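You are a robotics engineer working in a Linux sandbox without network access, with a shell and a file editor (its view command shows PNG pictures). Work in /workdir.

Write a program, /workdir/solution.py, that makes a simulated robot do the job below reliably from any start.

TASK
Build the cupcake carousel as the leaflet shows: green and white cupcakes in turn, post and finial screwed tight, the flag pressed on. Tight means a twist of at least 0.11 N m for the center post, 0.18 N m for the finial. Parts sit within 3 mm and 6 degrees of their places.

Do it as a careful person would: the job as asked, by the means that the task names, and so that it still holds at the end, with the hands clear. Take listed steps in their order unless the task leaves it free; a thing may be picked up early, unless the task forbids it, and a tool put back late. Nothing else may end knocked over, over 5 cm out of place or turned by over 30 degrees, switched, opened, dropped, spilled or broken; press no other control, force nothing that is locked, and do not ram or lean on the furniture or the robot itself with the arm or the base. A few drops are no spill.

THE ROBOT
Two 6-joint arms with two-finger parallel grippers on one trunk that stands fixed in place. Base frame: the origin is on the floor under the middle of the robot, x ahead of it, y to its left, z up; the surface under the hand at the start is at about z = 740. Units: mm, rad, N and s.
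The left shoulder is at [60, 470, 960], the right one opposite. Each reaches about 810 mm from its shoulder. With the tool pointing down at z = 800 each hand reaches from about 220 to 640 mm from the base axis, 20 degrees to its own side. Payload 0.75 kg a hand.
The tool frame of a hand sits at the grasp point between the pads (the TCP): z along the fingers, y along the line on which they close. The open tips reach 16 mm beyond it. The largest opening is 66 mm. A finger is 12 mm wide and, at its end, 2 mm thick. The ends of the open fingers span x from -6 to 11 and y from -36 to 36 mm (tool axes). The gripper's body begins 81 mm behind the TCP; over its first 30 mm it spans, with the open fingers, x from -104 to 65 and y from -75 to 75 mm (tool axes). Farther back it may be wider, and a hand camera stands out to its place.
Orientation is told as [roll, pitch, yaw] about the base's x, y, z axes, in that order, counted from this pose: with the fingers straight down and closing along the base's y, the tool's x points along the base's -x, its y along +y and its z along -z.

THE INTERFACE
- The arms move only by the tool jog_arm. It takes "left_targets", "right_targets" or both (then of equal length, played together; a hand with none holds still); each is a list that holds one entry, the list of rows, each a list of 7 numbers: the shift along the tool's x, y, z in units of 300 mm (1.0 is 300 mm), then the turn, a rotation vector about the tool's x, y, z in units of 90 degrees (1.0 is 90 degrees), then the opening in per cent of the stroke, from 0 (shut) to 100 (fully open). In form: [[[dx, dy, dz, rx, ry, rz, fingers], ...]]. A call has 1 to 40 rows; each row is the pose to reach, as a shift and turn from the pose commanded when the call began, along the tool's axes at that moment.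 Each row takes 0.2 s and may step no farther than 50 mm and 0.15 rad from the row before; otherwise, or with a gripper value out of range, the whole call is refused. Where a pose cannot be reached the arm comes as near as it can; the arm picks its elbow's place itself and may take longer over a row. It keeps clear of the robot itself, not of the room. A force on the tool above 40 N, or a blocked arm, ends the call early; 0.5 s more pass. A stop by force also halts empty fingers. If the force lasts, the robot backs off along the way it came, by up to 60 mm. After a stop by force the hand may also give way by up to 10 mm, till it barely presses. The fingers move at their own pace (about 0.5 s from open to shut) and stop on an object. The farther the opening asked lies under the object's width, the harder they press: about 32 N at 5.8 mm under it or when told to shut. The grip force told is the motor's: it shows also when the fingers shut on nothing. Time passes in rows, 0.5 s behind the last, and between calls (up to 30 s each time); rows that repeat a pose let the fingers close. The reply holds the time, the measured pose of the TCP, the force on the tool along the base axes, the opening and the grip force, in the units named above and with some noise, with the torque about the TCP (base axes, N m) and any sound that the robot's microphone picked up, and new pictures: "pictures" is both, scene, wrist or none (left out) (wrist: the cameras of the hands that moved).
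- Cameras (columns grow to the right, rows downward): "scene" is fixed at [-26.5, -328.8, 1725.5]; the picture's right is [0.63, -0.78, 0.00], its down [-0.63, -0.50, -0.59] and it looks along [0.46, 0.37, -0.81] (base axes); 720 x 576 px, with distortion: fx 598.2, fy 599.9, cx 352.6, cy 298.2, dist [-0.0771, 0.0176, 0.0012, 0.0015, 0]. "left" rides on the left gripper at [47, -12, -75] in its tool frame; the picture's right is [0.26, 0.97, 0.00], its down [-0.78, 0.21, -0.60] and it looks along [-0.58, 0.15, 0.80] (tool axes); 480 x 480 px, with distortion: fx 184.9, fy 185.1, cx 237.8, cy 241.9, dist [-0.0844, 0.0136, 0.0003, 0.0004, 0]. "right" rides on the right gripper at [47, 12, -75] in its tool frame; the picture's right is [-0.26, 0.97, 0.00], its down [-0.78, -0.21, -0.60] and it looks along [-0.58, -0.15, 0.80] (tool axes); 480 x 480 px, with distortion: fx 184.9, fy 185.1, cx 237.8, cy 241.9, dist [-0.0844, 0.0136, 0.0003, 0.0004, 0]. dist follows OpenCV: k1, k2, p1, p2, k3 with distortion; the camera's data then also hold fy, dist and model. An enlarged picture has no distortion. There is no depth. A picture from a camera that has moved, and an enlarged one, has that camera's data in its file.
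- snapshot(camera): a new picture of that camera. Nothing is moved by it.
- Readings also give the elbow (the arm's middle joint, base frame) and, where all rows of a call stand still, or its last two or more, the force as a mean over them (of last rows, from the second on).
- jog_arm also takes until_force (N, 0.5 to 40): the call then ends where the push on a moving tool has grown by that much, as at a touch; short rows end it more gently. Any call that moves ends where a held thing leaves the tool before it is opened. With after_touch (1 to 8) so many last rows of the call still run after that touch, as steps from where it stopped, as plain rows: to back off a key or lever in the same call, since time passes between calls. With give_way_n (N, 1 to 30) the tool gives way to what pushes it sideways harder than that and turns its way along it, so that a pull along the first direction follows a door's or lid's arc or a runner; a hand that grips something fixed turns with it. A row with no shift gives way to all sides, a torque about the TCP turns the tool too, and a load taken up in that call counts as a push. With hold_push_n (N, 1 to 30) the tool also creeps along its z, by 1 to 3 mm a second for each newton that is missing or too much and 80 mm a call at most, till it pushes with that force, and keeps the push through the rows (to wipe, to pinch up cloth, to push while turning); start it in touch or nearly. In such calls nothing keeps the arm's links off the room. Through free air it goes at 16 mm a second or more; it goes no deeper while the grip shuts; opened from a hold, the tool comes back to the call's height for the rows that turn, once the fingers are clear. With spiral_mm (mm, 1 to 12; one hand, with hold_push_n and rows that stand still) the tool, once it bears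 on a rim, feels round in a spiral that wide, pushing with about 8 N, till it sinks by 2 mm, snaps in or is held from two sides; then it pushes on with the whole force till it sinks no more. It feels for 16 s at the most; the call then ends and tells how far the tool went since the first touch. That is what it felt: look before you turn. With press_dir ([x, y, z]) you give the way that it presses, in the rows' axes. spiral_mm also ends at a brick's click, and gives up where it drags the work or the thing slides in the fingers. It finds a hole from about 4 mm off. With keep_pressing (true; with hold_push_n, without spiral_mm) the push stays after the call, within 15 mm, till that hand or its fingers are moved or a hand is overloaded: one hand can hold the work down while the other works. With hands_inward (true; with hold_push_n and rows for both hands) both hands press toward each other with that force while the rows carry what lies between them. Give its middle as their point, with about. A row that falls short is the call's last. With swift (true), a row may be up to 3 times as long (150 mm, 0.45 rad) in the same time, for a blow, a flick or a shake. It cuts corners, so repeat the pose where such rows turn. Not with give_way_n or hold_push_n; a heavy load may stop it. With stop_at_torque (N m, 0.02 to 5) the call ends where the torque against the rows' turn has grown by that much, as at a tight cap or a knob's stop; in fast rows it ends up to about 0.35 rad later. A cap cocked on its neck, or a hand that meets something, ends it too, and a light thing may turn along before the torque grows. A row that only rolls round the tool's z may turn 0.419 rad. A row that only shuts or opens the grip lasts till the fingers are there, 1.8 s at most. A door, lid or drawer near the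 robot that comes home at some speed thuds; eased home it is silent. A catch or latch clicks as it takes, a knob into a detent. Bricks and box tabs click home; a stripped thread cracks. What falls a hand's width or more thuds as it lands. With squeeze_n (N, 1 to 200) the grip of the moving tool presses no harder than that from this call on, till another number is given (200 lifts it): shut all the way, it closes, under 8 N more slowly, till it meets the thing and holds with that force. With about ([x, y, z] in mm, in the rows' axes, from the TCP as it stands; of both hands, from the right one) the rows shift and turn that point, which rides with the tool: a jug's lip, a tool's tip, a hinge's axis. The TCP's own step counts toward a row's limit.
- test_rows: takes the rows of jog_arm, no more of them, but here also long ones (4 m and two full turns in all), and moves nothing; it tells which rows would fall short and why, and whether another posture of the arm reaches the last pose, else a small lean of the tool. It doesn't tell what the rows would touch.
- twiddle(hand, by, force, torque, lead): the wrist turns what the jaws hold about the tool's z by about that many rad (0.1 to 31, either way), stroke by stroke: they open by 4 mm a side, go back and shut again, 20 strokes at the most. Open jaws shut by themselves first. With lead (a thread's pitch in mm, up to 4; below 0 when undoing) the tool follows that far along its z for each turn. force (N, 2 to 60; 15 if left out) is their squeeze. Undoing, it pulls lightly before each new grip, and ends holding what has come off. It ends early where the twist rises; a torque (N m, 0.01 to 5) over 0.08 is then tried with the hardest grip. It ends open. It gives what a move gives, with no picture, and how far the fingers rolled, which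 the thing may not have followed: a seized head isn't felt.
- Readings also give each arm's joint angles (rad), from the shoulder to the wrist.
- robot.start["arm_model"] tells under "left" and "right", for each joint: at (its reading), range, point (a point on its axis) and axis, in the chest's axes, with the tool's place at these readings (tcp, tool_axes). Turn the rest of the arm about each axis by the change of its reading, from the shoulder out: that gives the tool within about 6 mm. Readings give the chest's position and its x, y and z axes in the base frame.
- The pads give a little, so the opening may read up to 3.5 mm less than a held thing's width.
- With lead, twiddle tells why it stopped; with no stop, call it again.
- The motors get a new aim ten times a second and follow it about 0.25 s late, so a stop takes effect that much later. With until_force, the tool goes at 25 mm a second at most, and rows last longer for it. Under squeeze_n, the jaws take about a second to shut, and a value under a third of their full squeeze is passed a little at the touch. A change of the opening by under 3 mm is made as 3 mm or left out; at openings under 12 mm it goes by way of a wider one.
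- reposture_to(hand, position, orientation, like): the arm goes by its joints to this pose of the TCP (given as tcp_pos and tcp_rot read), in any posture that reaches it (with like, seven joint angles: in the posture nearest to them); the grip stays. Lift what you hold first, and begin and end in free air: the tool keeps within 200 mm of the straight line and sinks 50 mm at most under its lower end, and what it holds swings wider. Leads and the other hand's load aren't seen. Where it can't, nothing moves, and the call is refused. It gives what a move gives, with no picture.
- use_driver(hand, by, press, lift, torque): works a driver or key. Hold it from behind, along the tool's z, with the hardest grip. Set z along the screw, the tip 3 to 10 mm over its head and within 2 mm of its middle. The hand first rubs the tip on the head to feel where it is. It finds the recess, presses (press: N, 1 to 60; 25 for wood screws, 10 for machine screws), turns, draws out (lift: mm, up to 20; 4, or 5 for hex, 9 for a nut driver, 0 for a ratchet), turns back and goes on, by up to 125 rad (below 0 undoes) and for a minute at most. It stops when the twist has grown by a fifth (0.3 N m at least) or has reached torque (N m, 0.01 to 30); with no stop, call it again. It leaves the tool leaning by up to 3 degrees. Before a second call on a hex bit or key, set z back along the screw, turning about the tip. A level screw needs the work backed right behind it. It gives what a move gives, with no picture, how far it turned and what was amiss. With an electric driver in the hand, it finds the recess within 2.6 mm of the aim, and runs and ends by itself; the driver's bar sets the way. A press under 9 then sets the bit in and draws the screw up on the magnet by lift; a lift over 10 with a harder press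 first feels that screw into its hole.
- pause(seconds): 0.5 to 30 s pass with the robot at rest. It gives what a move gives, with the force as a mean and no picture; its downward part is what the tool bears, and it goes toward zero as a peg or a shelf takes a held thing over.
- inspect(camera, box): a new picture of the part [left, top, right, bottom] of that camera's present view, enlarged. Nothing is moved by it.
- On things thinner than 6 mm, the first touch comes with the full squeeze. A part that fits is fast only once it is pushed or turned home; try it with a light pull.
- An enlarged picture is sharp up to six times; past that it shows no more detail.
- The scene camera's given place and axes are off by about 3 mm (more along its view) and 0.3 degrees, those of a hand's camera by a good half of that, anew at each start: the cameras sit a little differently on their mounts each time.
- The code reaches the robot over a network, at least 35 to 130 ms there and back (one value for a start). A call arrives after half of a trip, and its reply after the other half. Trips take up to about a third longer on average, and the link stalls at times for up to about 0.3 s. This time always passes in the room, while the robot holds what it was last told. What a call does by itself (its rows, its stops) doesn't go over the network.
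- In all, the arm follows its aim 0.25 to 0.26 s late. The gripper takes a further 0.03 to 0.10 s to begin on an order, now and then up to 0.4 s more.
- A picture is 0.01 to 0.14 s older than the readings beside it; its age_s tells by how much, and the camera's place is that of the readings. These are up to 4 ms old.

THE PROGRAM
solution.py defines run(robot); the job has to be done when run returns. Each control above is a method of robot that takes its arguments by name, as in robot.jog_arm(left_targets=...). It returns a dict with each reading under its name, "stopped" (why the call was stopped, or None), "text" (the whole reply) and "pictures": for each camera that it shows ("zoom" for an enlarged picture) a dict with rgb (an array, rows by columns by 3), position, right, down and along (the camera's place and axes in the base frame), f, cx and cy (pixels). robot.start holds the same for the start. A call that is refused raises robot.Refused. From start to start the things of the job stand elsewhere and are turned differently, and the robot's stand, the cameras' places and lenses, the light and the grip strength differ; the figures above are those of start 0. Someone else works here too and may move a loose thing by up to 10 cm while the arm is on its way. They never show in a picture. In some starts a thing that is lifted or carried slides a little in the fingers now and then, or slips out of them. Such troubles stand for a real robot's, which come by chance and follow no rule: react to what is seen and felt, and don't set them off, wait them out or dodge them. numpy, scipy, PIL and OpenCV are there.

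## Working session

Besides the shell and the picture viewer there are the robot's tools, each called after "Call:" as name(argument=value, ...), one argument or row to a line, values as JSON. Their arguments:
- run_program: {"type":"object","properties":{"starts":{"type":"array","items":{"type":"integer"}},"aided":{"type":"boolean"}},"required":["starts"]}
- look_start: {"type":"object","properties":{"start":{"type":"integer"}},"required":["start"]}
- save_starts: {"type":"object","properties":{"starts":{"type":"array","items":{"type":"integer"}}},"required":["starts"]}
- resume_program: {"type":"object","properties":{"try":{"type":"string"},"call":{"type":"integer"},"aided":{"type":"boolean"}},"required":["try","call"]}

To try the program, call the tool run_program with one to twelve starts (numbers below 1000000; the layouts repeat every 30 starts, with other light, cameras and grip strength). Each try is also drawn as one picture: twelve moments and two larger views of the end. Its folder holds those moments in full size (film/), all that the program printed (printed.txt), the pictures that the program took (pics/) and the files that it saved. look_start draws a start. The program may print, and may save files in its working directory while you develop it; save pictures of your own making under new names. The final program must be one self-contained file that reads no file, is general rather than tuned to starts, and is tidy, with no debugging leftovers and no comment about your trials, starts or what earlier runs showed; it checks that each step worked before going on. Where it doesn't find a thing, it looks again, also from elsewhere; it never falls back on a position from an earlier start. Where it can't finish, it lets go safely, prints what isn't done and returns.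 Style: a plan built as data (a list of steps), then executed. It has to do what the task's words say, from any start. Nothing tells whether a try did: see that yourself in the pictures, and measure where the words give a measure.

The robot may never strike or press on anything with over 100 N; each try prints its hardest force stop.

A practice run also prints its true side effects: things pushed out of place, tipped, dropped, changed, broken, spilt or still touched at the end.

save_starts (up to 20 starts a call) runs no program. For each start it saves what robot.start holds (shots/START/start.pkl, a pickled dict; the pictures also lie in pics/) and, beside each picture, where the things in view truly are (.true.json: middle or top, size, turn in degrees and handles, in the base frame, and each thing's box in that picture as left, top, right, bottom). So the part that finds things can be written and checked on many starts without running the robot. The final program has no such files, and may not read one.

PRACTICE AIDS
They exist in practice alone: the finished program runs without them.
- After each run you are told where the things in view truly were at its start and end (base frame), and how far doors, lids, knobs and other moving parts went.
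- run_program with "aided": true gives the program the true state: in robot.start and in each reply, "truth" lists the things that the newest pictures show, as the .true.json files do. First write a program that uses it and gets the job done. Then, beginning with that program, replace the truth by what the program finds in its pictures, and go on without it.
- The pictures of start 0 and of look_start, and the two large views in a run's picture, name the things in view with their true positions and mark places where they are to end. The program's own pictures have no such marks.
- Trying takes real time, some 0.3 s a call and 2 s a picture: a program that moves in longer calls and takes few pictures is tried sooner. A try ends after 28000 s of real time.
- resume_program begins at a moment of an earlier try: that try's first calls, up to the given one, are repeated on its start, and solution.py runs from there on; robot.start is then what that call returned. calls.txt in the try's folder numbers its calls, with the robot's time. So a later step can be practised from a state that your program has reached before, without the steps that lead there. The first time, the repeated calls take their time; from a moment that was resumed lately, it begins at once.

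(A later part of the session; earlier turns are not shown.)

```bash
cd /workdir && cat dev/j_job.py dev/g_plan.py
```

```text
# ---------------------------------------------------------------- the job

@dataclass(frozen=True, eq=False)
class Step:
    kind: Kind
    on: Kind  # what carries the part
    place: np.ndarray  # where its foot goes, in the axes of that
    fitting: Fitting


PLAN = [
    Step(POST, BASE, 0 * Z, Fitting((10.0,), (3.0,), slack=5.5, twist=0.11)),
    Step(DRUM, BASE, 0 * Z, Fitting((183.0, 153.0), (3.0,))),
    *(Step((GREEN_CUPCAKE, WHITE_CUPCAKE)[ring % 2], BASE, RINGS[ring], Fitting((8.0,), (1.0,), within=1.7))
      for ring in (0, 5, 1, 4, 2, 3)),
    *(Step(POLE, BASE, SOCKETS[socket] + 2 * Z, Fitting((16.0,), (3.0, 6.0))) for socket in (0, 1, 5, 2, 4, 3)),
    Step(CANOPY, BASE, 106 * Z, Fitting((30.0, 16.0), (3.0,), period=CANOPY.period)),
    Step(FINIAL, POST, 174.3 * Z, Fitting((9.0,), (3.0,), slack=8.4, twist=0.18)),
    Step(FLAG, FINIAL, 27 * Z, Fitting((10.0,), (4.0,), slack=2.0, snaps=True)),
]


class Builder:
    """Carries out the steps of the plan and mends what goes wrong."""

    def __init__(self, robot):
        self.room = Room([Arm(robot, side) for side in ("left", "right")])
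        self.eyes = Eyes(robot, self.room)
        self.hands = Hands(self.room, self.eyes)
        self.built, self.stale, self.rack_drawn = {}, False, False

    def prepare(self):
        for arm in self.room.arms:
            arm.settle_aim()
        self.eyes.survey(self.eyes.calibrate())

    @property
    def holder(self):
        return next((arm for arm in self.room.arms if arm.load), None)

    def seat_of(self, step):
        parent = next(part for part in self.room.parts if part.done and part.kind is step.on)
        return Seat(frame(step.place), parent, step.fitting)

    def sockets_besides(self, step):
        return [self.seat_of(other) for other in PLAN if other.kind is POLE and other is not step]

    def part_at(self, seat, kind):
        return next((part for part in self.room.loose(kind)
                     if part.parent is seat.parent and seat.beside(part) < 20), None)

    def bring(self, step, seat):
        """Gets a part onto a seat, by way of rests where it has to be gripped anew."""
        for _ in range(4):
            arm, stop = self.holder, seat
            if not arm:
                misplaced = self.part_at(seat, step.kind)
                parts = [misplaced] if misplaced else self.room.loose(step.kind)
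                if not parts:
                    raise Lost(f"no {step.kind.name} is in sight")
                for part in parts:
                    if not part.parent and (part.lying or part.kind is FINIAL):
                        self.eyes.look_closely(part)
                arm, part, grip, stop = self.room.choose(parts, seat, self.sockets_besides(step))
                if part.caught:
                    self.eyes.post_watcher(arm, arm.solve(part.pose @ grip)[None], seat.pose[:3, 3])
                    stop = seat
                self.hands.grasp(arm, part, grip)
                if not part.caught:
                    self.hands.lift(arm)
            part = arm.load
            self.hands.put(arm, stop)
            if stop is seat:
                return part
        raise Trouble(f"the {step.kind.name} does not get to its place")

    def attempt(self, step):
        seat = self.seat_of(step)
        part = self.part_at(seat, step.kind)
        if not part or not (part.caught or seat.bears(part) if step.fitting.twist else seat.keeps(part)):
            part = self.bring(step, seat)
        if step.fitting.twist and (part.caught or seat.bears(part)):
            self.hands.screw(part, seat)
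        if not seat.keeps(part):
            raise Trouble(f"the {step.kind.name} is not home")
        part.done, self.built[step] = True, part

    def mend(self, step, troubles):
        """Gets ready for another attempt."""
        self.room.whim = min(0.12 * len(troubles), 0.6)
        if self.holder:
            self.hands.check_hold(self.holder)
        if isinstance(troubles[-1], Hemmed):
            self.stale = True
            if not self.rack_drawn and step.kind is not POLE and self.hands.draw_rack(self.room.loose(step.kind)[0]):
                self.rack_drawn = True
            else:
                self.room.daring = min(self.room.daring + 2, 6)
        if self.stale:
            self.eyes.survey()
            self.stale = False
        elif self.holder and len(troubles) % 2 == 0:
            self.hands.set_down(self.holder, self.sockets_besides(step))

    def carry_out(self, step):
        troubles, self.room.whim, self.room.daring = [], 0.0, 0.0
        while len(troubles) < 10:
            try:
                if troubles:
                    self.mend(step, troubles)
                return self.attempt(step)
            except Trouble as trouble:
                print(f"Trying again: {trouble}.")
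                troubles.append(trouble)
                self.stale |= isinstance(trouble, Lost)
        raise troubles[-1]

    def stand_clear(self):
        """Puts down what a hand still holds and parks the arms."""
        with contextlib.suppress(Trouble):
            if self.holder:
                self.hands.set_down(self.holder, self.sockets_besides(None))
        for arm in self.room.arms:
            with contextlib.suppress(Trouble):
                self.room.go(arm, arm.parking)


def run(robot):
    builder = Builder(robot)
    try:
        builder.prepare()
        for step in PLAN:
            builder.carry_out(step)
    except (Trouble, robot.Refused) as trouble:
        print(f"Giving up: {trouble}.")
    builder.stand_clear()
    left = [step.kind.name for step in PLAN if step not in builder.built]
    print(f"Not done: {', '.join(left)}." if left else "The carousel is built.")


# ---------------------------------------------------------------- planning

BEARINGS = np.arange(48) * 7.5 * DEG
LEANS = np.array([-95, -80, -65, -55, -45, -37, -30, -23, -15, 0, 12, 22, 30, 37, 44, 51, 58, 65, 72, 80, 95]) * DEG
BACK_OFF = frame(-45 * Z)
EASY = 0.3
LEDGE = np.array([182, 837])  # x and z of the front edge of the robot's own platform


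@dataclass(frozen=True)
class Fitting:
    """How a part goes onto its seat."""
    lips: tuple = (4.0,)  # the heights over the seat at which it may catch
    pushes: tuple = ()  # N, one after the other till it is home
    period: float = 0.0  # the turn that maps the seat on itself
    slack: float = 0.0  # how high it stands till it is screwed or snapped on
    within: float = 2.2  # how high it may seem to stand when it is home
    twist: float = 0.0  # N m that it is screwed on with
    snaps: bool = False


class Seat(Placed):
    """Where a part goes."""

    def __init__(self, offset, parent=None, fitting=Fitting()):
        super().__init__(offset, parent)
        self.fitting, self.depth, self.slack, self.period = fitting, fitting.lips[0], fitting.slack, fitting.period

    def beside(self, part):
        return length(part.pose[:2, 3] - self.pose[:2, 3])

    def over(self, part):
        return part.pose[2, 3] - self.pose[2, 3]

    def spin(self, part):
        return heading((inverse(self.pose) @ part.pose)[:3, 0])

    def bears(self, part):
        """Whether a part stands on it, though it may not be home yet."""
        return (self.beside(part) < 3 and -5 < self.over(part) < self.slack + self.fitting.within + 1.2
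                and slant(part.pose) < (9 if self.slack else 5.5) * DEG)

    def has(self, part):
        """Whether a part is all the way down on it."""
        return self.beside(part) < 2.6 and -5 < self.over(part) < self.fitting.within and slant(part.pose) < 5 * DEG

    def keeps(self, part):
        """Whether a part is home and, if it has to be, fast."""
        return part.fast if self.slack else self.has(part)


@functools.lru_cache(None)
def grips_on(kind):
    """Tool poses in a part's axes, by hold and lean and then by bearing, with a cost for each hold and lean."""
    grips = np.array([frame(Z * height, tool_axes(0.0, lean)) @ frame(-Z * short)
                      for height, short in kind.holds for lean in LEANS])
    costs = np.array([0.06 * rank + 0.12 * (short > 10.5) + 0.06 * np.abs(LEANS - 25 * DEG)
                      for rank, (_, short) in enumerate(kind.holds)]).ravel()
    foot_in_sight = (unit(-carry(grips, EYE[None])[:, 0]) * (grips[:, :3, :3] @ GAZE)).sum(1) > np.cos(48 * DEG)
    return spun(BEARINGS) @ grips[:, None], (costs + 0.2 * ~foot_in_sight)[:, None]


def best_link(kind, taking, placing, period):
    """From the ease of each grip at two places: the worth of the best carry between them, its ease and its grip."""
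    grips, costs = grips_on(kind)
    step = max(1, round(period / BEARINGS[1]))
    placing = np.max([np.roll(placing, shift, 1) for shift in range(0, len(BEARINGS), step)], 0)
    ease = np.minimum(taking, placing)
    worth = ease + 0.1 * (taking + placing) - costs
    best = np.unravel_index(worth.argmax(), worth.shape)
    return worth[best], ease[best], grips[best]


class Room:
    """Knows what stands where, and finds grips and ways that keep clear of it."""

    def __init__(self, arms):
        self.arms, self.parts, self.fixtures, self.free_spots = arms, [], np.zeros((0, 8)), np.zeros((0, 3))
        self.wall = 700.0  # the y up to which there is room on the left
        self.daring = 0.0  # by how many mm a grip may come closer to things than is comfortable
        self.whim, self.dice = 0.0, np.random.default_rng(0)  # how much chance is mixed into the choice of a grip

    def loose(self, kind):
        return [part for part in self.parts if part.kind is kind and not part.done]

    def other(self, arm):
        return self.arms[arm is self.arms[0]]

    def bulk(self, arm, angles, margin=0.0):
        """Cylinders that cover an arm's forearm and hand."""
        middles, sizes = arm.balls(np.atleast_2d(angles))
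        return np.array([(*middle, *Z, size + margin, size + margin)
                         for row in middles for middle, size in zip(row, sizes) if size > 8])

    def solids(self, without=()):
        columns = [(*arm.chain.shoulder - 160 * Z, *Z, 95, 200) for arm in self.arms]
        return np.vstack([self.fixtures, columns, solids_of(part for part in self.parts if part not in without)])

    def clearance(self, arm, angles, gap=None, loaded=True, solids=None):
        """The least room around an arm at each of these joint angles, up to 40 mm."""
        if solids is None:
            solids = np.vstack([self.solids([arm.load]), self.bulk(self.other(arm), self.other(arm).angles, 18)])
        middles, radii = arm.balls(angles, gap, loaded)
        beyond = middles[..., ::2] - LEDGE
        ledge = length(np.maximum(beyond, 0)) + np.minimum(beyond.max(-1), 0)
        table = middles[..., 2] - TABLE + 3.5 * (radii < 2)  # the fingertips may skim it
        room = np.min([table, self.wall - middles[..., 1], 830 + middles[..., 1], ledge], 0) - radii
        points, axes = middles.reshape(-1, 3), solids[:, 3:6]
        reach = solids[:, 6:7] * np.sqrt(np.maximum(1 - axes ** 2, 0)) + solids[:, 7:8] * np.abs(axes) + 60
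        near = ((solids[:, :3] + reach > points.min(0)) & (solids[:, :3] - reach < points.max(0))).all(1)
        for block in np.array_split(solids[near], near.sum() * len(points) // 200000 + 1):
            if len(block):
                room = np.minimum(room, distances(np.float32(middles), np.float32(block)).min(-1) - radii)
        return np.minimum(room.min(-1), 40)

    def route(self, arm, goal, margin, tipping, scatter):
        """Corners in joint space of a way to a goal that keeps a margin and tips a load by so much at most."""
        ends, gap = np.array([arm.angles, goal]), max(arm.gap, arm.opening)
        poses, tight = arm.pose_at(ends), self.clearance(arm, ends, gap) - 1.5
        plumb = unit(poses[:, 2, :3].sum(0))
        upright = np.cos(min(np.arccos(min(poses[0, 2, :3] @ plumb, 1)) + tipping, np.pi)) if arm.load else -1

        def clear(angles):
            away = arm.chain.travel(angles[:, None], ends)
            room = self.clearance(arm, angles, gap) >= np.minimum((tight + 0.008 * margin * away).min(1), margin)
            return room & (arm.pose_at(angles)[:, 2, :3] @ plumb >= upright)

        @functools.lru_cache(None)
        def joined(first, second):
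            line = np.linspace(nodes[first], nodes[second], int(spans[first, second] / 12) + 3)[1:-1]
            return all(clear(line[start::4]).all() for start in (2, 0, 1, 3) if start < len(line))

        anchors = np.vstack([poses, blend(*poses, 2)[:1]])
        inward = unit((arm.chain.shoulder - anchors[:, :3, 3]) * [1, 1, 0])
        nodes = np.vstack([arm.solve(frame(up * Z + back * inward) @ anchors)
                           for up in (0, 35, 80, 140, 220) for back in (0, 50, 120, 200)][1:]
                          + [arm.solve(poses @ frame(-back * Z)) for back in (40, 100)] + [arm.parking])
        seeds = np.vstack([nodes, np.repeat(ends, 10, 0)])
        nodes = np.vstack([nodes, *arm.trail] + [seeds + self.dice.normal(0, spread, seeds.shape) for spread in scatter])
        nodes = nodes[arm.chain.leeway(nodes) > 0.03]
        nodes = np.vstack([ends, nodes[clear(nodes)]])
        spans = arm.chain.travel(nodes[:, None], nodes)
        costs = 20 + spans + spans ** 2 * (len(scatter) - 1) / 600
        for _ in range(400):
            before, way = dijkstra(costs, indices=0, return_predecessors=True)[1], [1]
            if before[1] < 0:
                break
            while way[-1]:
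                way.append(before[way[-1]])
            blocked = [leg for leg in zip(way, way[1:]) if not joined(*leg)]
            if not blocked:
                return nodes[way[::-1]]
            for leg in blocked:
                costs[leg] = costs[leg[::-1]] = np.inf

    def go(self, arm, goal, speed=160.0, alone=False):
        """Takes an arm to a goal; if the other one is in the way, that is parked first."""
        other = self.other(arm)
        crowded = self.clearance(arm, goal, solids=self.bulk(other, other.angles, 18)) < 15
        for margin, tipping, scatter in ((16, 0.55, [0.15]), (16, 1.0, [0.15, 0.3]), *[(9, 2.5, [0.07, 0.15, 0.3, 0.5])] * 3):
            if crowded and not alone and other.chain.travel(other.angles, other.parking) > 20:
                try:
                    self.go(other, other.parking, alone=True)
                except Trouble:
                    self.go(arm, arm.parking, alone=True)
                    self.go(other, other.parking, alone=True)
            corners = self.route(arm, goal, margin, tipping, scatter)
            if corners is not None:
                arm.drift[:] = 0
                arm.trail.extend(corners)
                return arm.follow(arm.paced(corners, speed * margin / 16))
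            crowded = True
        raise Trouble(f"the {arm.side} arm has no free way")

    def ease(self, arm, part, pose, tools, depth, gap):
        """How comfortably a hand gets to, from and up from a part with each tool pose: 1 is well, below 0 not at all."""
        shape, tools = tools.shape[:-2], tools.reshape(-1, 4, 4)
        stages = [tools, tools @ BACK_OFF, tools @ frame(BACK_OFF[:3, 3] / 2)]
        stages += [raised(tools, height) for height in np.linspace(0, depth + 12, 2 + int(depth / 40))[1:]]
        angles = arm.solve(np.array(stages))
        ease = np.minimum(arm.chain.leeway(angles).min(0) / 0.22, 1)
        ease[np.abs(angles - angles[0]).max((0, 2)) > 0.5 + depth / 200] = -1
        around, own = self.solids([part]), solids_of([Part(part.kind, pose)]) - np.repeat([0, 2], [6, 2])
        for stage, joints in enumerate(angles):
            able = np.flatnonzero(ease > 0)
            solids = np.vstack([around, own]) if stage < 3 else around
            for batch in np.array_split(able, len(able) // 100 + 1) if len(able) else ():
                room = self.clearance(arm, joints[batch], min(gap, FULL_GAP), False, solids) + self.daring
                ease[batch] = np.minimum(ease[batch], np.interp(room, [-20, 0, 2.5, 5, 9, 20], [-1, 0, 0.35, 0.7, 0.9, 1]))
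        awkward = (0.1 + 0.2 * part.kind.shape.wide) * np.arccos(np.clip(-tools[:, 2, 2], -1, 1)) ** 2
        awkward += 0.04 * angles[0, :, 3] ** 2
        return (ease / (1 + awkward)).reshape(shape)

    def ease_at(self, arm, part, pose, depth=16.0):
        """The ease of every grip on a part in a pose."""
        ease = self.ease(arm, part, pose, pose @ grips_on(part.kind)[0], depth, part.kind.width + 2 * part.kind.play)
        return ease * (1 - self.whim * self.dice.random((len(ease), 1)))

    def placing(self, arm, seat):
        """The easiest tool pose that puts what an arm holds on a seat, with its ease."""
        grip, spins = inverse(arm.load.pose) @ arm.pose, np.arange(0, 2 * np.pi - 0.01, seat.period or BEARINGS[1])
        start = 0 if seat.period else seat.spin(arm.load)
        tools = seat.pose @ spun(start + spins) @ grip
        ease = self.ease(arm, arm.load, seat.pose, tools, seat.depth, arm.load.kind.width + 10)
        best = (ease + 0.3 * arm.chain.leeway(arm.solve(tools)).clip(-1, 0.5) + 0.02 * np.cos(spins)).argmax()
        return ease[best], tools[best]

    def rests(self, part, sockets):
        """Places where a part may wait for another grip."""
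        if part.kind is POLE:
            return [seat for seat in sockets if Part(POLE, seat.pose).gap_to(set(self.parts) - {part, seat.parent}) > 0]
        room = distances(self.free_spots + 12 * Z, self.solids([part])).min(1) - part.kind.solids[0][2]
        worth = np.minimum(room, 70) - 0.25 * np.max([length(self.free_spots - arm.chain.shoulder) for arm in self.arms], 0)
        spots = []
        while len(spots) < 3 and (room > 20).any():
            spots.append(self.free_spots[np.where(room > 20, worth, -np.inf).argmax()])
            room[length(self.free_spots - spots[-1]) < 90] = 0
        seats = [Seat(frame(spot)) for spot in spots]
        if part.lying:
            rests = resting_poses(part.kind, True)
            seats += [Seat(frame(spot - TABLE * Z) @ rest) for spot in spots[:2] for rest in rests[::len(rests) // 6]]
        return seats

    def choose(self, parts, seat, sockets):
        """Which arm takes which part with which grip, and where to: the seat, or a rest on the way to it."""
        kind = parts[0].kind
        placing = {arm: self.ease_at(arm, parts[0], seat.pose, seat.depth) for arm in self.arms}
        taking = {(arm, part): self.ease_at(arm, part, part.pose) for arm in self.arms for part in parts}
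        plans = [(*best_link(kind, table, placing[arm], seat.period), arm, part, seat)
                 for (arm, part), table in taking.items()]
        if max(plan[1] for plan in plans) < 2 * EASY:
            part = max(parts, key=lambda part: max(taking[arm, part].max() for arm in self.arms))
            for rest in self.rests(part, sockets):
                there = {arm: self.ease_at(arm, part, rest.pose) for arm in self.arms}
                onward = max(best_link(kind, there[arm], placing[arm], seat.period)[:2] for arm in self.arms)
                detour = EASY + 0.4 * (kind.slender and not rest.parent and slant(rest.pose) < 0.1)
                for arm in self.arms:
                    worth, ease, grip = best_link(kind, taking[arm, part], there[arm], 0.0)
                    plans.append((min(worth, onward[0]) - detour, min(ease, onward[1]), grip, arm, part, rest))
        _, ease, grip, arm, part, stop = max(plans, key=lambda plan: (plan[1] > 0, plan[0]))
        if ease <= 0:
            raise Hemmed(f"no hand can bring a {kind.name} to its place")
        return arm, part, grip, stop
```

```bash
cd /workdir && cat dev/f_arm.py dev/h_eyes.py
```

```text
# ---------------------------------------------------------------- cameras and arms

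class Trouble(Exception):
    """A step did not go as planned."""


class Lost(Trouble):
    """Something is not where it was."""


class Hemmed(Trouble):
    """No hand gets at a part."""


def told_pose(picture):
    axes = np.c_[picture["right"], picture["down"], picture["along"]]
    return frame(picture["position"], Rotation.from_matrix(axes).as_matrix())


class Camera:
    """The scene camera, or one that rides on an arm."""

    def __init__(self, robot, name, arm=None):
        self.robot, self.name, self.arm = robot, name, arm
        self.tint, self.errors = np.array([1.12, 1.0, 0.9]), np.zeros(6)
        self.mount = told_pose(robot.start["pictures"][name])
        if arm:
            self.mount = inverse(arm.chain.pose(arm.angles)) @ self.mount
        self.lens = View(robot.start["pictures"][name], self)

    def pose_at(self, angles):
        return (self.arm.pose_at(angles) if self.arm else np.eye(4)) @ self.mount @ nudge(self.errors)

    def box_round(self, points):
        """The part of the picture that shows these points."""
        size = self.lens.size
        pixels = self.lens.pixels(carry(inverse(self.pose_at(self.arm and self.arm.angles)), points))
        low, high = np.clip([pixels.min(0), pixels.max(0)], 0, size)
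        half = size * np.clip(((high - low) / size).max(), 1 / 6, 1) / 2
        middle = np.clip((low + high) / 2, half, size - half)
        return np.r_[middle - half, middle + half].round().astype(int).tolist()

    def shoot(self, arms, points=None):
        """A view of all there is, or an enlarged one of some points, with the arms in it left out."""
        box = None if points is None else self.box_round(points)
        if box is None or box[2] - box[0] > 0.8 * self.lens.size[0]:
            picture = self.robot.snapshot(camera=self.name)["pictures"][self.name]
        else:
            picture = self.robot.inspect(camera=self.name, box=box)["pictures"]["zoom"]
        if self.arm:
            self.arm.angles = self.arm.chain.solve(told_pose(picture) @ inverse(self.mount))
        view = View(picture, self)
        for arm in arms:
            for body in arm.bodies(arm.angles)[:3 if arm is self.arm else None]:
                view.screen(body)
        return view


GIVE = np.array([4.0, 3.2, 2.75, 18.0, 15.0, 15.0]) / 1000  # rad for each N m on a joint
FRICTION = np.array([5.1, 4.0, 5.0, 1.8, 1.6, 5.8]) / 1000  # rad by which an unloaded joint trails its aim
NEAR_ENOUGH = np.array([1.2, 1.2, 1.5, 2.5, 2.5, 4.0]) / 1000  # a joint that is off by less is left to stick


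class Arm:
    """Drives one arm along joint paths, making up for its sag, its friction and the errors of its readings."""

    def __init__(self, robot, side):
        self.robot, self.side, self.chain = robot, side, Kinematics(robot.start, side)
        self.errors, self.trim, self.drift = np.zeros(12), np.zeros(6), np.zeros(6)
        self.grip, self.load, self.opening, self.push = Placed(parent=self), None, FULL_GAP, 0.0
        self.heard, self.trail = "", collections.deque(maxlen=24)
        self.read(robot.start)
        self.aim, self.parking, self.camera = self.angles, self.angles, Camera(robot, side, self)

    def read(self, reply):
        self.reply, self.gap = reply, reply[self.side + "_finger_gap"]
        self.heard += str(reply.get("heard") or "")
        axes = Rotation.from_euler("xyz", reply[self.side + "_tcp_rot"]).as_matrix() @ TOOL_DOWN
        self.angles = self.chain.solve(frame(reply[self.side + "_tcp_pos"], axes))

    def footing(self):
        return frame(self.chain.shoulder) @ nudge(self.errors[6:]) @ frame(-self.chain.shoulder)

    def pose_at(self, angles):
        return self.footing() @ self.chain.pose(angles + self.errors[:6]) @ nudge(self.trim)

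    @property
    def pose(self):
        return self.pose_at(self.angles)

    def solve(self, poses):
        return self.chain.solve(inverse(self.footing()) @ poses @ inverse(nudge(self.trim))) - self.errors[:6]

    def sight(self, target, bearing, lean, height):
        """Joint angles with the TCP at a height from which the hand's camera looks at a point."""
        tool = frame(rotation=tool_axes(heading(target - self.chain.shoulder) + bearing, lean))
        camera = tool @ self.camera.mount
        distance = (target[2] - height - camera[2, 3]) / camera[2, 2]
        return self.solve(frame(target - carry(camera, distance * Z)) @ tool)

    def balls(self, angles, gap=None, loaded=True):
        load = np.zeros((0, 4))
        if self.load and loaded:
            load = balls_of(self.load.kind).copy()
            load[:, :3] = carry(inverse(self.pose) @ self.load.pose, load[:, :3])
        middles, radii = self.chain.balls(angles + self.errors[:6], self.gap if gap is None else gap, load)
        return carry(self.footing(), middles), radii

    def bodies(self, angles):
        """Points whose hulls cover the fingers, the rest of the hand and the two links."""
        joints = carry(self.footing(), self.chain.chain(angles + self.errors[:6])[1])
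        pieces = [np.c_[carry(self.pose_at(angles), piece[:, :3]), piece[:, 3]] for piece in self.chain.hand(self.gap)]
        pieces += [np.c_[joints[ends], [48, 48]] for ends in ([1, 2], [2, 4])]
        return [(piece[:, None, :3] + piece[:, 3:, None] * STAR).reshape(-1, 3) for piece in pieces]

    def sag(self, angles, push=0.0):
        """How far the joints give way to the weights, and to pressing down with so many N."""
        poses, points, axes = self.chain.chain(angles)
        weights = [(7.8, points[..., 1:3, :].mean(-2), 2), (6.9, points[..., 3:5, :].mean(-2), 4),
                   (7.8, carry(poses, [(-10, 0, -120)])[..., 0, :], 6),
                   ((self.load.kind.weight if self.load else 0) - push, poses[..., :3, 3], 6)]
        return GIVE * sum(np.cross(axes, points - place[..., None, :])[..., 2] * np.expand_dims(weight, -1) / 1000
                          * (np.arange(6) < joints) for weight, place, joints in weights)

    def lag(self):
        """How far the joints are held back by friction and by what the hand meets."""
        return self.aim + self.sag(self.angles, self.push) + self.drift - self.angles

    def settle_aim(self):
        """Gives the arm a known aim where it stands."""
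        self.aim, self.push = self.angles - self.sag(self.angles), 0.0
        pose = self.chain.pose(self.aim)
        turns = Rotation.from_matrix(pose[:3, :3] @ TOOL_DOWN).as_euler("xyz")
        self.read(self.robot.reposture_to(hand=self.side, position=pose[:3, 3].tolist(), orientation=turns.tolist(),
                                          like=np.insert(self.aim, 2, 0).tolist()))

    def send(self, aims, **options):
        """Plays joint aims as rows, in as many calls as they need."""
        aims, rows = list(aims), []
        while aims:
            back, last = inverse(self.chain.pose(self.aim)), self.aim
            while aims and len(rows) < 40:
                step = change_of(inverse(self.chain.pose(last)) @ self.chain.pose(aims[0]))
                if length(step[:3]) > 46 or length(step[3:]) > 0.14:
                    aims.insert(0, (last + aims[0]) / 2)
                    continue
                last = aims.pop(0)
                row = change_of(back @ self.chain.pose(last)) / np.repeat([300, np.pi / 2], 3)
                rows.append([*row.tolist(), float(np.clip(100 * self.opening / FULL_GAP, 0, 100))])
            self.aim = last
            self.read(self.robot.jog_arm(**{self.side + "_targets": [rows]}, pictures="none", **options))
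            rows = []
            reason, short = self.reply["stopped"], "out of reach" in self.reply["text"]
            if reason or short:
                self.settle_aim()
                raise Lost(f"the {self.side} arm was stopped: {reason}") if reason else Trouble("a pose was out of reach")

    def follow(self, path, push=0.0, rest=0, **options):
        """Goes through joint angles, one a row, aiming ahead of each joint by its friction."""
        aims, there, self.push = [], self.angles, np.ravel(push)[-1]
        for angles, sag in zip(path, self.sag(np.array(path), push)):
            friction = FRICTION + 0.4 * np.abs(sag)
            ahead = angles + friction * np.clip((angles - there) / NEAR_ENOUGH, -1, 1)
            aims.append(ahead - sag - self.drift)
            there = np.clip(there, ahead - friction, ahead + friction)
        self.send(aims + aims[-1:] * rest, **options)
        return self.angles - there

    def paced(self, corners, speed):
        """Rows along straight lines in joint space that start and end gently; speed is in mm a second."""
        corners = np.array(corners)
        dense = np.vstack([corners[:1]] + [np.linspace(a, b, 9)[1:] for a, b in zip(corners, corners[1:])])
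        way = np.r_[0, np.cumsum(self.chain.travel(dense[:-1], dense[1:]) + 1e-6)]
        count = int(way[-1] / (0.2 * speed)) + 2
        steps = np.minimum(np.minimum(np.arange(count) + 1, 0.5 * (count - np.arange(count))), 2)
        return np.array([np.interp(way[-1] * np.cumsum(steps) / steps.sum(), way, joint) for joint in dense.T]).T

    def line_to(self, *poses, speed=60.0, **options):
        line = np.vstack([blend(start, end, 4) for start, end in zip([self.pose, *poses], poses)])
        return self.follow(self.paced([self.angles, *self.solve(line)], speed), **options)

    def set_fingers(self, opening, squeeze=200.0):
        """Opens or shuts the fingers while the arm keeps its aim."""
        self.opening = min(opening, FULL_GAP)
        self.send([self.aim] * (3 if opening else 8 if squeeze < 8 else 5), squeeze_n=float(squeeze))

    def home_in(self, pose, point=np.zeros(3), within=1.0, tries=4):
        """Corrects the arm till a point (tool axes) is where this pose puts it. Returns what is left, in mm."""
        for attempt in range(tries + 1):
            miss = length(carry(self.pose, point) - carry(pose, point))
            if attempt == tries or (miss < within and length(change_of(inverse(self.pose) @ pose)[3:]) < 0.015 * within):
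                return miss
            self.drift = np.clip(self.drift + 0.3 * self.follow([self.solve(pose)]), -0.008, 0.008)


# ---------------------------------------------------------------- looking

TABLE_AREA = ((200, -650), (850, 760))
BASE_AREA = ((300, -250), (720, 350))
WALL_FROM_BASE = 780.0
WOOD_COLOUR = np.array([1.37, 1.0, 0.745])
SEEN = 0.3  # the least agreement of an outline with the picture


def disc(middle, radius):
    return middle + radius * level(np.arange(12) * 30 * DEG)


def padded(points, margin):
    return (points[:, None] + margin * STAR).reshape(-1, 3)


def acquire(view, part, reach):
    """Turns a view so that a part's outline falls on the part, if it is within so many rad."""
    outline = Outline(view, part.kind.shape, inverse(view.pose) @ part.pose)
    if len(outline.points) < 50:
        return 0.0
    right, down = outline.best_slide(reach * view.focal[0]) / view.focal
    middle = carry(inverse(view.pose), part.pose[:3, 3])
    view.change[3:] += change_of(frame(rotation=swing(unit(middle / middle[2] + [right, down, 0]), unit(middle))))[3:]
    return agreement(fit([view], [part], [view.freedom(8, 0.06)], (10, 6, 3))[:, 0])


class Eyes:
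    """Finds the parts and keeps track of them."""

    def __init__(self, robot, room):
        self.room, self.arms = room, room.arms
        self.scene, self.base = Camera(robot, "scene"), None
        for arm in self.arms:
            outwards = -np.sign(arm.chain.shoulder[1]) * np.array([0, -20, -38, -55, -75]) * DEG
            angles = arm.solve(frame(arm.chain.shoulder + 190 * level(outwards) + 60 * Z, tool_axes(outwards, 0.0)))
            angles = angles[room.clearance(arm, angles, solids=room.solids()) > 20]
            arm.parking = max(angles, key=lambda angles: self.table_in_sight(arm, angles) - abs(angles[0]))

    def table_in_sight(self, arm, angles):
        lens = self.scene.lens
        image = lens.open.copy()
        for body in arm.bodies(angles):
            lens.mask(body, image)
        places = np.array(list(itertools.product(range(280, 700, 40), range(-480, 600, 40), [TABLE])))
        return lens.sees(lens.project(places), image) @ (0.1 + (length(places - [490, 50, TABLE]) < 180))

    def sights(self, arm, target, count, heights=(985, 1045)):
        """Joint angles, as unlike each other as may be, from which a hand's camera sees a point."""
        angles = np.array([arm.sight(target, bearing * DEG, lean * DEG, height) for height in heights
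                           for bearing in range(-45, 46, 15) for lean in (-25, -12, 0, 10, 20, 32)])
        angles = angles[(arm.chain.leeway(angles) > 0.15) & (self.room.clearance(arm, angles, FULL_GAP) > 18)]
        away = length(arm.pose_at(angles)[:, :3, 3] - target)
        angles, chosen = angles[away < away.min(initial=np.inf) + 220], []
        while len(chosen) < min(count, len(angles)):
            spread = length(angles[:, None] - np.array(chosen)).min(1) if chosen else -away[away < away.min() + 220]
            chosen.append(angles[spread.argmax()])
        return chosen

    def look_from(self, arm, angles):
        """Takes an empty hand to these joint angles and gets its fingers out of its camera's view."""
        if angles is not arm.angles:
            self.room.go(arm, angles)
        if arm.gap < FULL_GAP - 6:
            arm.set_fingers(FULL_GAP)

    def tour(self, arm, goals, close_up=None):
        """Views from each of these joint angles; the arm ends parked."""
        views = []
        while goals:
            goal = goals.pop(int(np.argmin(arm.chain.travel(arm.angles, np.array(goals)))))
            with contextlib.suppress(Trouble):
                self.look_from(arm, goal)
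                views.append(arm.camera.shoot(self.arms))
                if close_up is not None and views[-1].sharpness(close_up.mean(0)):
                    views.append(arm.camera.shoot(self.arms, close_up))
        self.room.go(arm, arm.parking)
        return views

    def scene_views(self):
        corners = np.array(list(itertools.product((230, 700), (-220, 220), (TABLE, TABLE + 110))))
        return [self.scene.shoot(self.arms, corners + y * Y) for y in (-280, 60, 400)]

    def side_sights(self, arm, count):
        return self.sights(arm, np.array([460, 100 + 0.72 * arm.chain.shoulder[1], TABLE]), count)

    def find_base(self):
        """Looks for the base with the scene camera, then with each hand."""
        middle = np.array([490, 50, TABLE])
        for arm in (None, *self.arms):
            views = self.tour(arm, self.sights(arm, middle, 2)) if arm else [self.scene.shoot(self.arms, disc(middle, 330))]
            for view in views:
                for score, base in find([view], BASE, 1, [], BASE_AREA):
                    if score > SEEN:
                        return base
        raise Trouble("the base is nowhere to be seen")

    def calibrate(self):
        """Finds the base, and from many views of it the errors of the arms and cameras. Returns the views."""
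        self.room.fixtures = np.array([(450, 0, TABLE, *Z, 700, 205)], float)
        for arm in self.arms:
            self.room.go(arm, arm.parking)
        base = self.base = self.find_base()
        middle = base.pose[:3, 3]
        self.room.wall = max(middle[1] + WALL_FROM_BASE, self.room.wall)
        views = [*self.scene_views(), self.scene.shoot(self.arms, disc(middle, 130))]
        for arm in self.arms:
            views += self.tour(arm, self.sights(arm, middle, 6) + self.side_sights(arm, 3), disc(middle, 165))
        unknowns, good = [base.freedom(20, spin=0.1), (self.scene.errors, [3, 3, 5, 0.005, 0.005, 0.005])], []
        for camera in (self.scene, *(arm.camera for arm in self.arms)):
            own = [view for view in views if view.camera is camera]
            scores = np.array([acquire(view, base, 0.17 if camera.arm else 0.03) for view in own])
            fitting = [view for view, score in zip(own, scores) if score > max(0.6 * scores.max(), SEEN)]
            if camera.arm and len(fitting) < 4:
                raise Trouble(f"the {camera.name} camera does not make out the base")
            for view in set(own) - set(fitting):
                view.change[:] = 0
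            self.take_tint(camera, fitting, own)
            good += fitting
        for arm in self.arms:
            unknowns += [(arm.errors, [0.02] * 5 + [0.05, 3, 3, 2, 0.004, 0.004, 0.004]),
                         (arm.camera.errors, [1.8, 1.8, 2.5, 0.003, 0.003, 0.003])]
        fit(good, [base], unknowns + [view.freedom(0.3, 0.001) for view in good], (6, 4, 2))
        far = heading(middle - self.arms[0].chain.shoulder) - heading(base.pose[:3, 0])
        base.ride_on(None, base.pose @ spun(far - wrap(far, BASE.period)))
        base.done, self.room.parts = True, [base]
        self.room.fixtures = np.zeros((0, 8))
        return [view for view in views if view.distortion.any() or view.camera is self.scene]

    def take_tint(self, camera, fitting, views):
        """Takes a camera's colour cast from the table around the base."""
        points = np.vstack([disc(self.base.pose[:3, 3] - 20 * Z, radius) for radius in (130, 142, 154)])
        colours = np.vstack([WOOD_COLOUR * 100] + [view.sample(view.rgb, pixels)[view.sees(pixels)] + 1
                                                   for view in fitting for pixels in [view.project(points)]])
        camera.tint = np.median(colours / colours[:, 1:2], 0) / WOOD_COLOUR
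        for view in views:
            view.maps.clear()

    def take_stock(self, views):
        """Finds all loose parts anew. Returns whether none is missing."""
        room, complete = self.room, True
        room.parts = [part for part in room.parts if part.done or part.parent]
        for kind, count in STOCK.items():
            count -= sum(part.kind is kind for part in room.parts)
            found = []
            for lying in (False, True)[:1 + bool(kind.lying)]:
                if sum(score > 1.5 * SEEN for score, _ in found) < count:
                    found += find(views, kind, count, room.parts, TABLE_AREA, lying)
            for score, part in sorted(found, key=lambda pair: -pair[0]):
                if count and score > 0.8 * SEEN and part.gap_to(room.parts) > -5:
                    room.parts.append(part)
                    count -= 1
            complete &= count == 0
            for view in views:
                view.maps.clear()
        self.note_fixtures()
        return complete

    def note_fixtures(self):
        """Infers the rack, the board, the leaflet and the free table from the parts."""
        room, middle = self.room, self.base.pose[:3, 3] * [1, 1, 0]
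        loose = [part for part in room.parts if not part.done and part.parent is None]
        standing = [part for part in loose if slant(part.pose) < 0.3]
        fixtures = [(*part.pose[:2, 3], 750, *Z, 25, 10) for part in standing if part.kind is POLE]
        board = np.array([part.pose[:2, 3] for part in standing if part.kind in (POST, FLAG)])
        if len(board) and length(board[0] - board[-1]) < 170:
            fixtures += [(*place, 742, *Z, 23, 5) for place in np.linspace(board[0], board[-1], 6)]
        if not len(room.free_spots):
            places = np.array([part.pose[:3, 3] for part in [self.base, *loose]])[:, :2]
            leaflet = middle + [(290, y, TABLE + 110) for y in range(-150, 301, 50)]
            fixtures += [(*place, *Z, 55, 130) for place in leaflet if length(places - place[:2]).min() > 95]
            border = cv2.convexHull(np.float32(np.vstack([places, disc(middle, 165)[:, :2]])))
            room.free_spots = np.array([(x, y, TABLE) for x in range(200, 700, 20) for y in range(-500, 600, 20)
                                        if cv2.pointPolygonTest(border, (x, y), False) > 0])
        room.fixtures = np.unique(np.vstack([room.fixtures, *fixtures]).round(), axis=0)

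    def follow_base(self, views):
        """Finds the base again if it has been moved."""
        base = self.base
        unknowns = [base.freedom(4, spin=0.04)] + [view.freedom(1.5, 0.004) for view in views]
        if agreement(fit(views, [base], unknowns, (8, 4, 2), self.room.parts)[:, 0]) < SEEN:
            for score, found in find(views, BASE, 1, [], BASE_AREA):
                if score > SEEN:
                    spin = heading(found.pose[:3, 0]) - heading(base.pose[:3, 0])
                    base.ride_on(None, found.pose @ spun(wrap(spin, BASE.period) - spin))
        base.keep_change()

    def survey(self, views=()):
        """Finds all loose parts, looking from more places while any is missing."""
        views = list(views)
        for count in (2, 5):
            if views and self.take_stock(views):
                return
            for arm in self.arms:
                if not arm.load:
                    goals = self.side_sights(arm, count)[-3:] + self.sights(arm, self.base.pose[:3, 3], count)[-2:]
                    views += self.tour(arm, goals)
            views = views[-14:] + self.scene_views()
            self.follow_base(views)
        self.take_stock(views)

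    def forget(self, part):
        self.room.parts.remove(part)
        raise Lost(f"the {part.kind.name} is not where it was")

    def look_closely(self, part):
        """Finds out just how a part rests."""
        arm = min(self.arms, key=lambda arm: length(arm.chain.shoulder - part.middle))
        for goal in self.sights(arm, part.middle, 3, (900, 985)):
            self.look_from(arm, goal)
            if self.check_part(arm, part, True) > 2.2 * SEEN:
                return
        if self.check_part(arm, part) < SEEN:
            self.forget(part)

    def check_part(self, arm, part, unsure=False):
        """Corrects a resting part's pose by what a hand's camera sees of it; if unsure, it may rest in any way."""
        views = [arm.camera.shoot(self.arms, padded(part.hull(), 14))]
        start, kind = part.pose, part.kind
        outline = Outline(views[0], kind.shape, inverse(views[0].pose) @ start)
        guesses = [start]
        if len(outline.points):
            right, down = outline.best_slide(11 * np.median(outline.scale)) / np.median(outline.scale)
            shift, sight = views[0].pose[:3, :3] @ [right, down, 0], unit(part.middle - views[0].pose[:3, 3])
            guesses.append(frame(shift - sight * shift[2] / min(sight[2], -0.4)) @ start)
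        if unsure:
            views.append(self.scene.shoot(self.arms, padded(part.hull(), 14)))
            rests = np.vstack([resting_poses(kind, True), resting_poses(kind, False)])
            places = [carry(guess, kind.shape.middle) * [1, 1, 0] + rise * Z for guess in guesses for rise in (0, 10)]
            guesses += [frame(place) @ rest for place in places for rest in rests]
        loose = [view.freedom(2, 0.001) for view in views[1:]]
        return self.best_of(part, guesses, lambda: fit(views, [part], [part.freedom(6, 2, 0.01), *loose], (5, 2.5, 1.2),
                                                       self.room.parts), 0.75)

    @staticmethod
    def best_of(placed, guesses, fitting, enough, doubt=0.08):
        """Fits from each guess of a pose till one is good enough, and keeps the best. Returns its agreement."""
        start, results = placed.pose, []
        for guess in guesses:
            placed.ride_on(placed.parent, guess)
            outlines = fitting()[:, 0]
            results.append((agreement(outlines), sum(len(outline.points) for outline in outlines), placed.pose))
            if results[-1][0] > enough and results[-1][1] >= 0.7 * results[0][1]:
                break
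        scores, counts, poses = zip(*results)
        shown = np.minimum(np.array(counts) / (0.7 * max(counts) + 1), 1)
        best = (scores * shown - doubt * (np.arange(len(scores)) > 0)).argmax()
        placed.ride_on(placed.parent, poses[best] if scores[best] > SEEN else start)
        return scores[best]

    def fit_grip(self, arm, views):
        """Finds how a part sits in the fingers; it may have slid or swung in them."""
        part, start = arm.load, arm.grip.pose
        slides = [0 * Z] + [far * way for far in (7, 16) for way in (-Z, start[:3, 2])] + [7 * Z]
        guesses = [frame(slide) @ start @ nudge([0, 0, 0, 0, swung * DEG, 0])
                   for swung in (0, 10, -10, 22, -22, 40, -40) for slide in slides[:6 if abs(swung) < 20 else 2]]
        unknowns = [(arm.grip.change, [2, 0.7, 2, 0.012, 0.04, 0.015]), part.freedom(0, spin=0.05)]
        return self.best_of(arm.grip, guesses, lambda: fit(views, [part], unknowns, (5, 2.5, 1.2), self.room.parts), 0.55, 0.14)

    def check_grip(self, arm):
        return self.fit_grip(arm, [arm.camera.shoot(self.arms, padded(arm.load.hull(), 10))])

    def post_watcher(self, arm, angles, target):
        """Sends the other hand to where it sees a point from the side while this arm works at these angles."""
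        room, watcher = self.room, self.room.other(arm)
        options = np.array([watcher.angles] + [
            watcher.sight(target, bearing * DEG, lean * DEG, target[2] + rise) for bearing in range(-45, 46, 15)
            for lean, rise in ((0, 150), (15, 110), (15, 170), (30, 70), (30, 120), (42, 50), (42, 85))])
        solids = np.vstack([room.solids([arm.load]), room.bulk(arm, angles, 45), room.bulk(arm, arm.angles, 25)])
        able = (watcher.chain.leeway(options) > 0.1) & (room.clearance(watcher, options, FULL_GAP, solids=solids) > 20)
        eyes = watcher.camera.pose_at(options)
        sight, own = target - eyes[:, :3, 3], target - arm.camera.pose_at(angles[0])[:3, 3]
        marks = target + 10 * Z + np.array([0 * X, 14 * X, -14 * X, 14 * Y, -14 * Y, 25 * Z])
        rays = marks[:, None] + np.linspace(0.08, 0.8, 25)[:, None] * (eyes[:, None, None, :3, 3] - marks[:, None])
        hidden = (distances(rays, np.vstack([room.solids([arm.load]), room.bulk(arm, angles[0])])).min((-1, -2)) < 0).mean(1)
        worth = np.abs(np.sin(heading(sight) - heading(own))) - 2 * hidden - length(sight) / 700 + 0.6 * unit(sight)[:, 2]
        worth += 0.2 * (np.arange(len(options)) == 0) - 9 * ((unit(sight) * eyes[:, :3, 2]).sum(1) < np.cos(17 * DEG))
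        best = np.where(able, worth, -np.inf).argmax()
        if able[best]:
            self.look_from(watcher, options[best] if best else watcher.angles)

    def check_seat(self, arm, part, seat):
        """Measures a part, held or not, against the carousel with all cameras. Returns the agreement of each."""
        hull, middle = part.hull(), seat.pose[:3, 3]
        around = np.vstack([disc(middle, 50), disc(middle + seat.depth * Z, 20), padded(hull, 8)])
        low = around[around[:, 2] < max(hull[:, 2].min(), middle[2] + seat.depth) + 70]
        views = [arm.camera.shoot(self.arms, low)]
        views += [camera.shoot(self.arms, around) for camera in (self.room.other(arm).camera, self.scene)]
        guides = [other for other in self.room.parts if other.done and other.kind in (POST, CANOPY, FINIAL) and other is not part]
        unknowns = [(arm.trim, [1.5, 1.5, 1.5, 0.005, 0.005, 0.005]), self.base.freedom(2, spin=0.02),
                    views[1].freedom(1.5, 0.005), views[2].freedom(0.7, 0.0005)]
        unknowns += [guide.freedom(0.3, 0.5, 0.002, 0.005) for guide in guides]
        unknowns.append((arm.grip.change, [2.5, 0.7, 2.5, 0.012, 0.04, 0.015]) if part is arm.load
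                        else part.freedom(3, 4, 0.05, 0.05))
        for again in (True, False):
            outlines = fit(views, [part, self.base, *guides], unknowns, (5, 2.5, 1.2), self.room.parts)
            if agreement(outlines[:, 0]) > 1.6 * SEEN or not again:
                break
            if part is arm.load:
                self.fit_grip(arm, views)
            else:
                guesses = [*frame(8 * np.array([0 * Z, X, -X, Y, -Y, Z, -Z])) @ part.pose, seat.pose]
                self.best_of(part, guesses, lambda: fit(views, [part], unknowns[-1:], (5, 2.5, 1.2), self.room.parts), 0.6)
        for placed in (self.base, arm.grip, part):
            placed.keep_change()
        return agreement(outlines[:, 0]), agreement(outlines[:, 1:].ravel())
```

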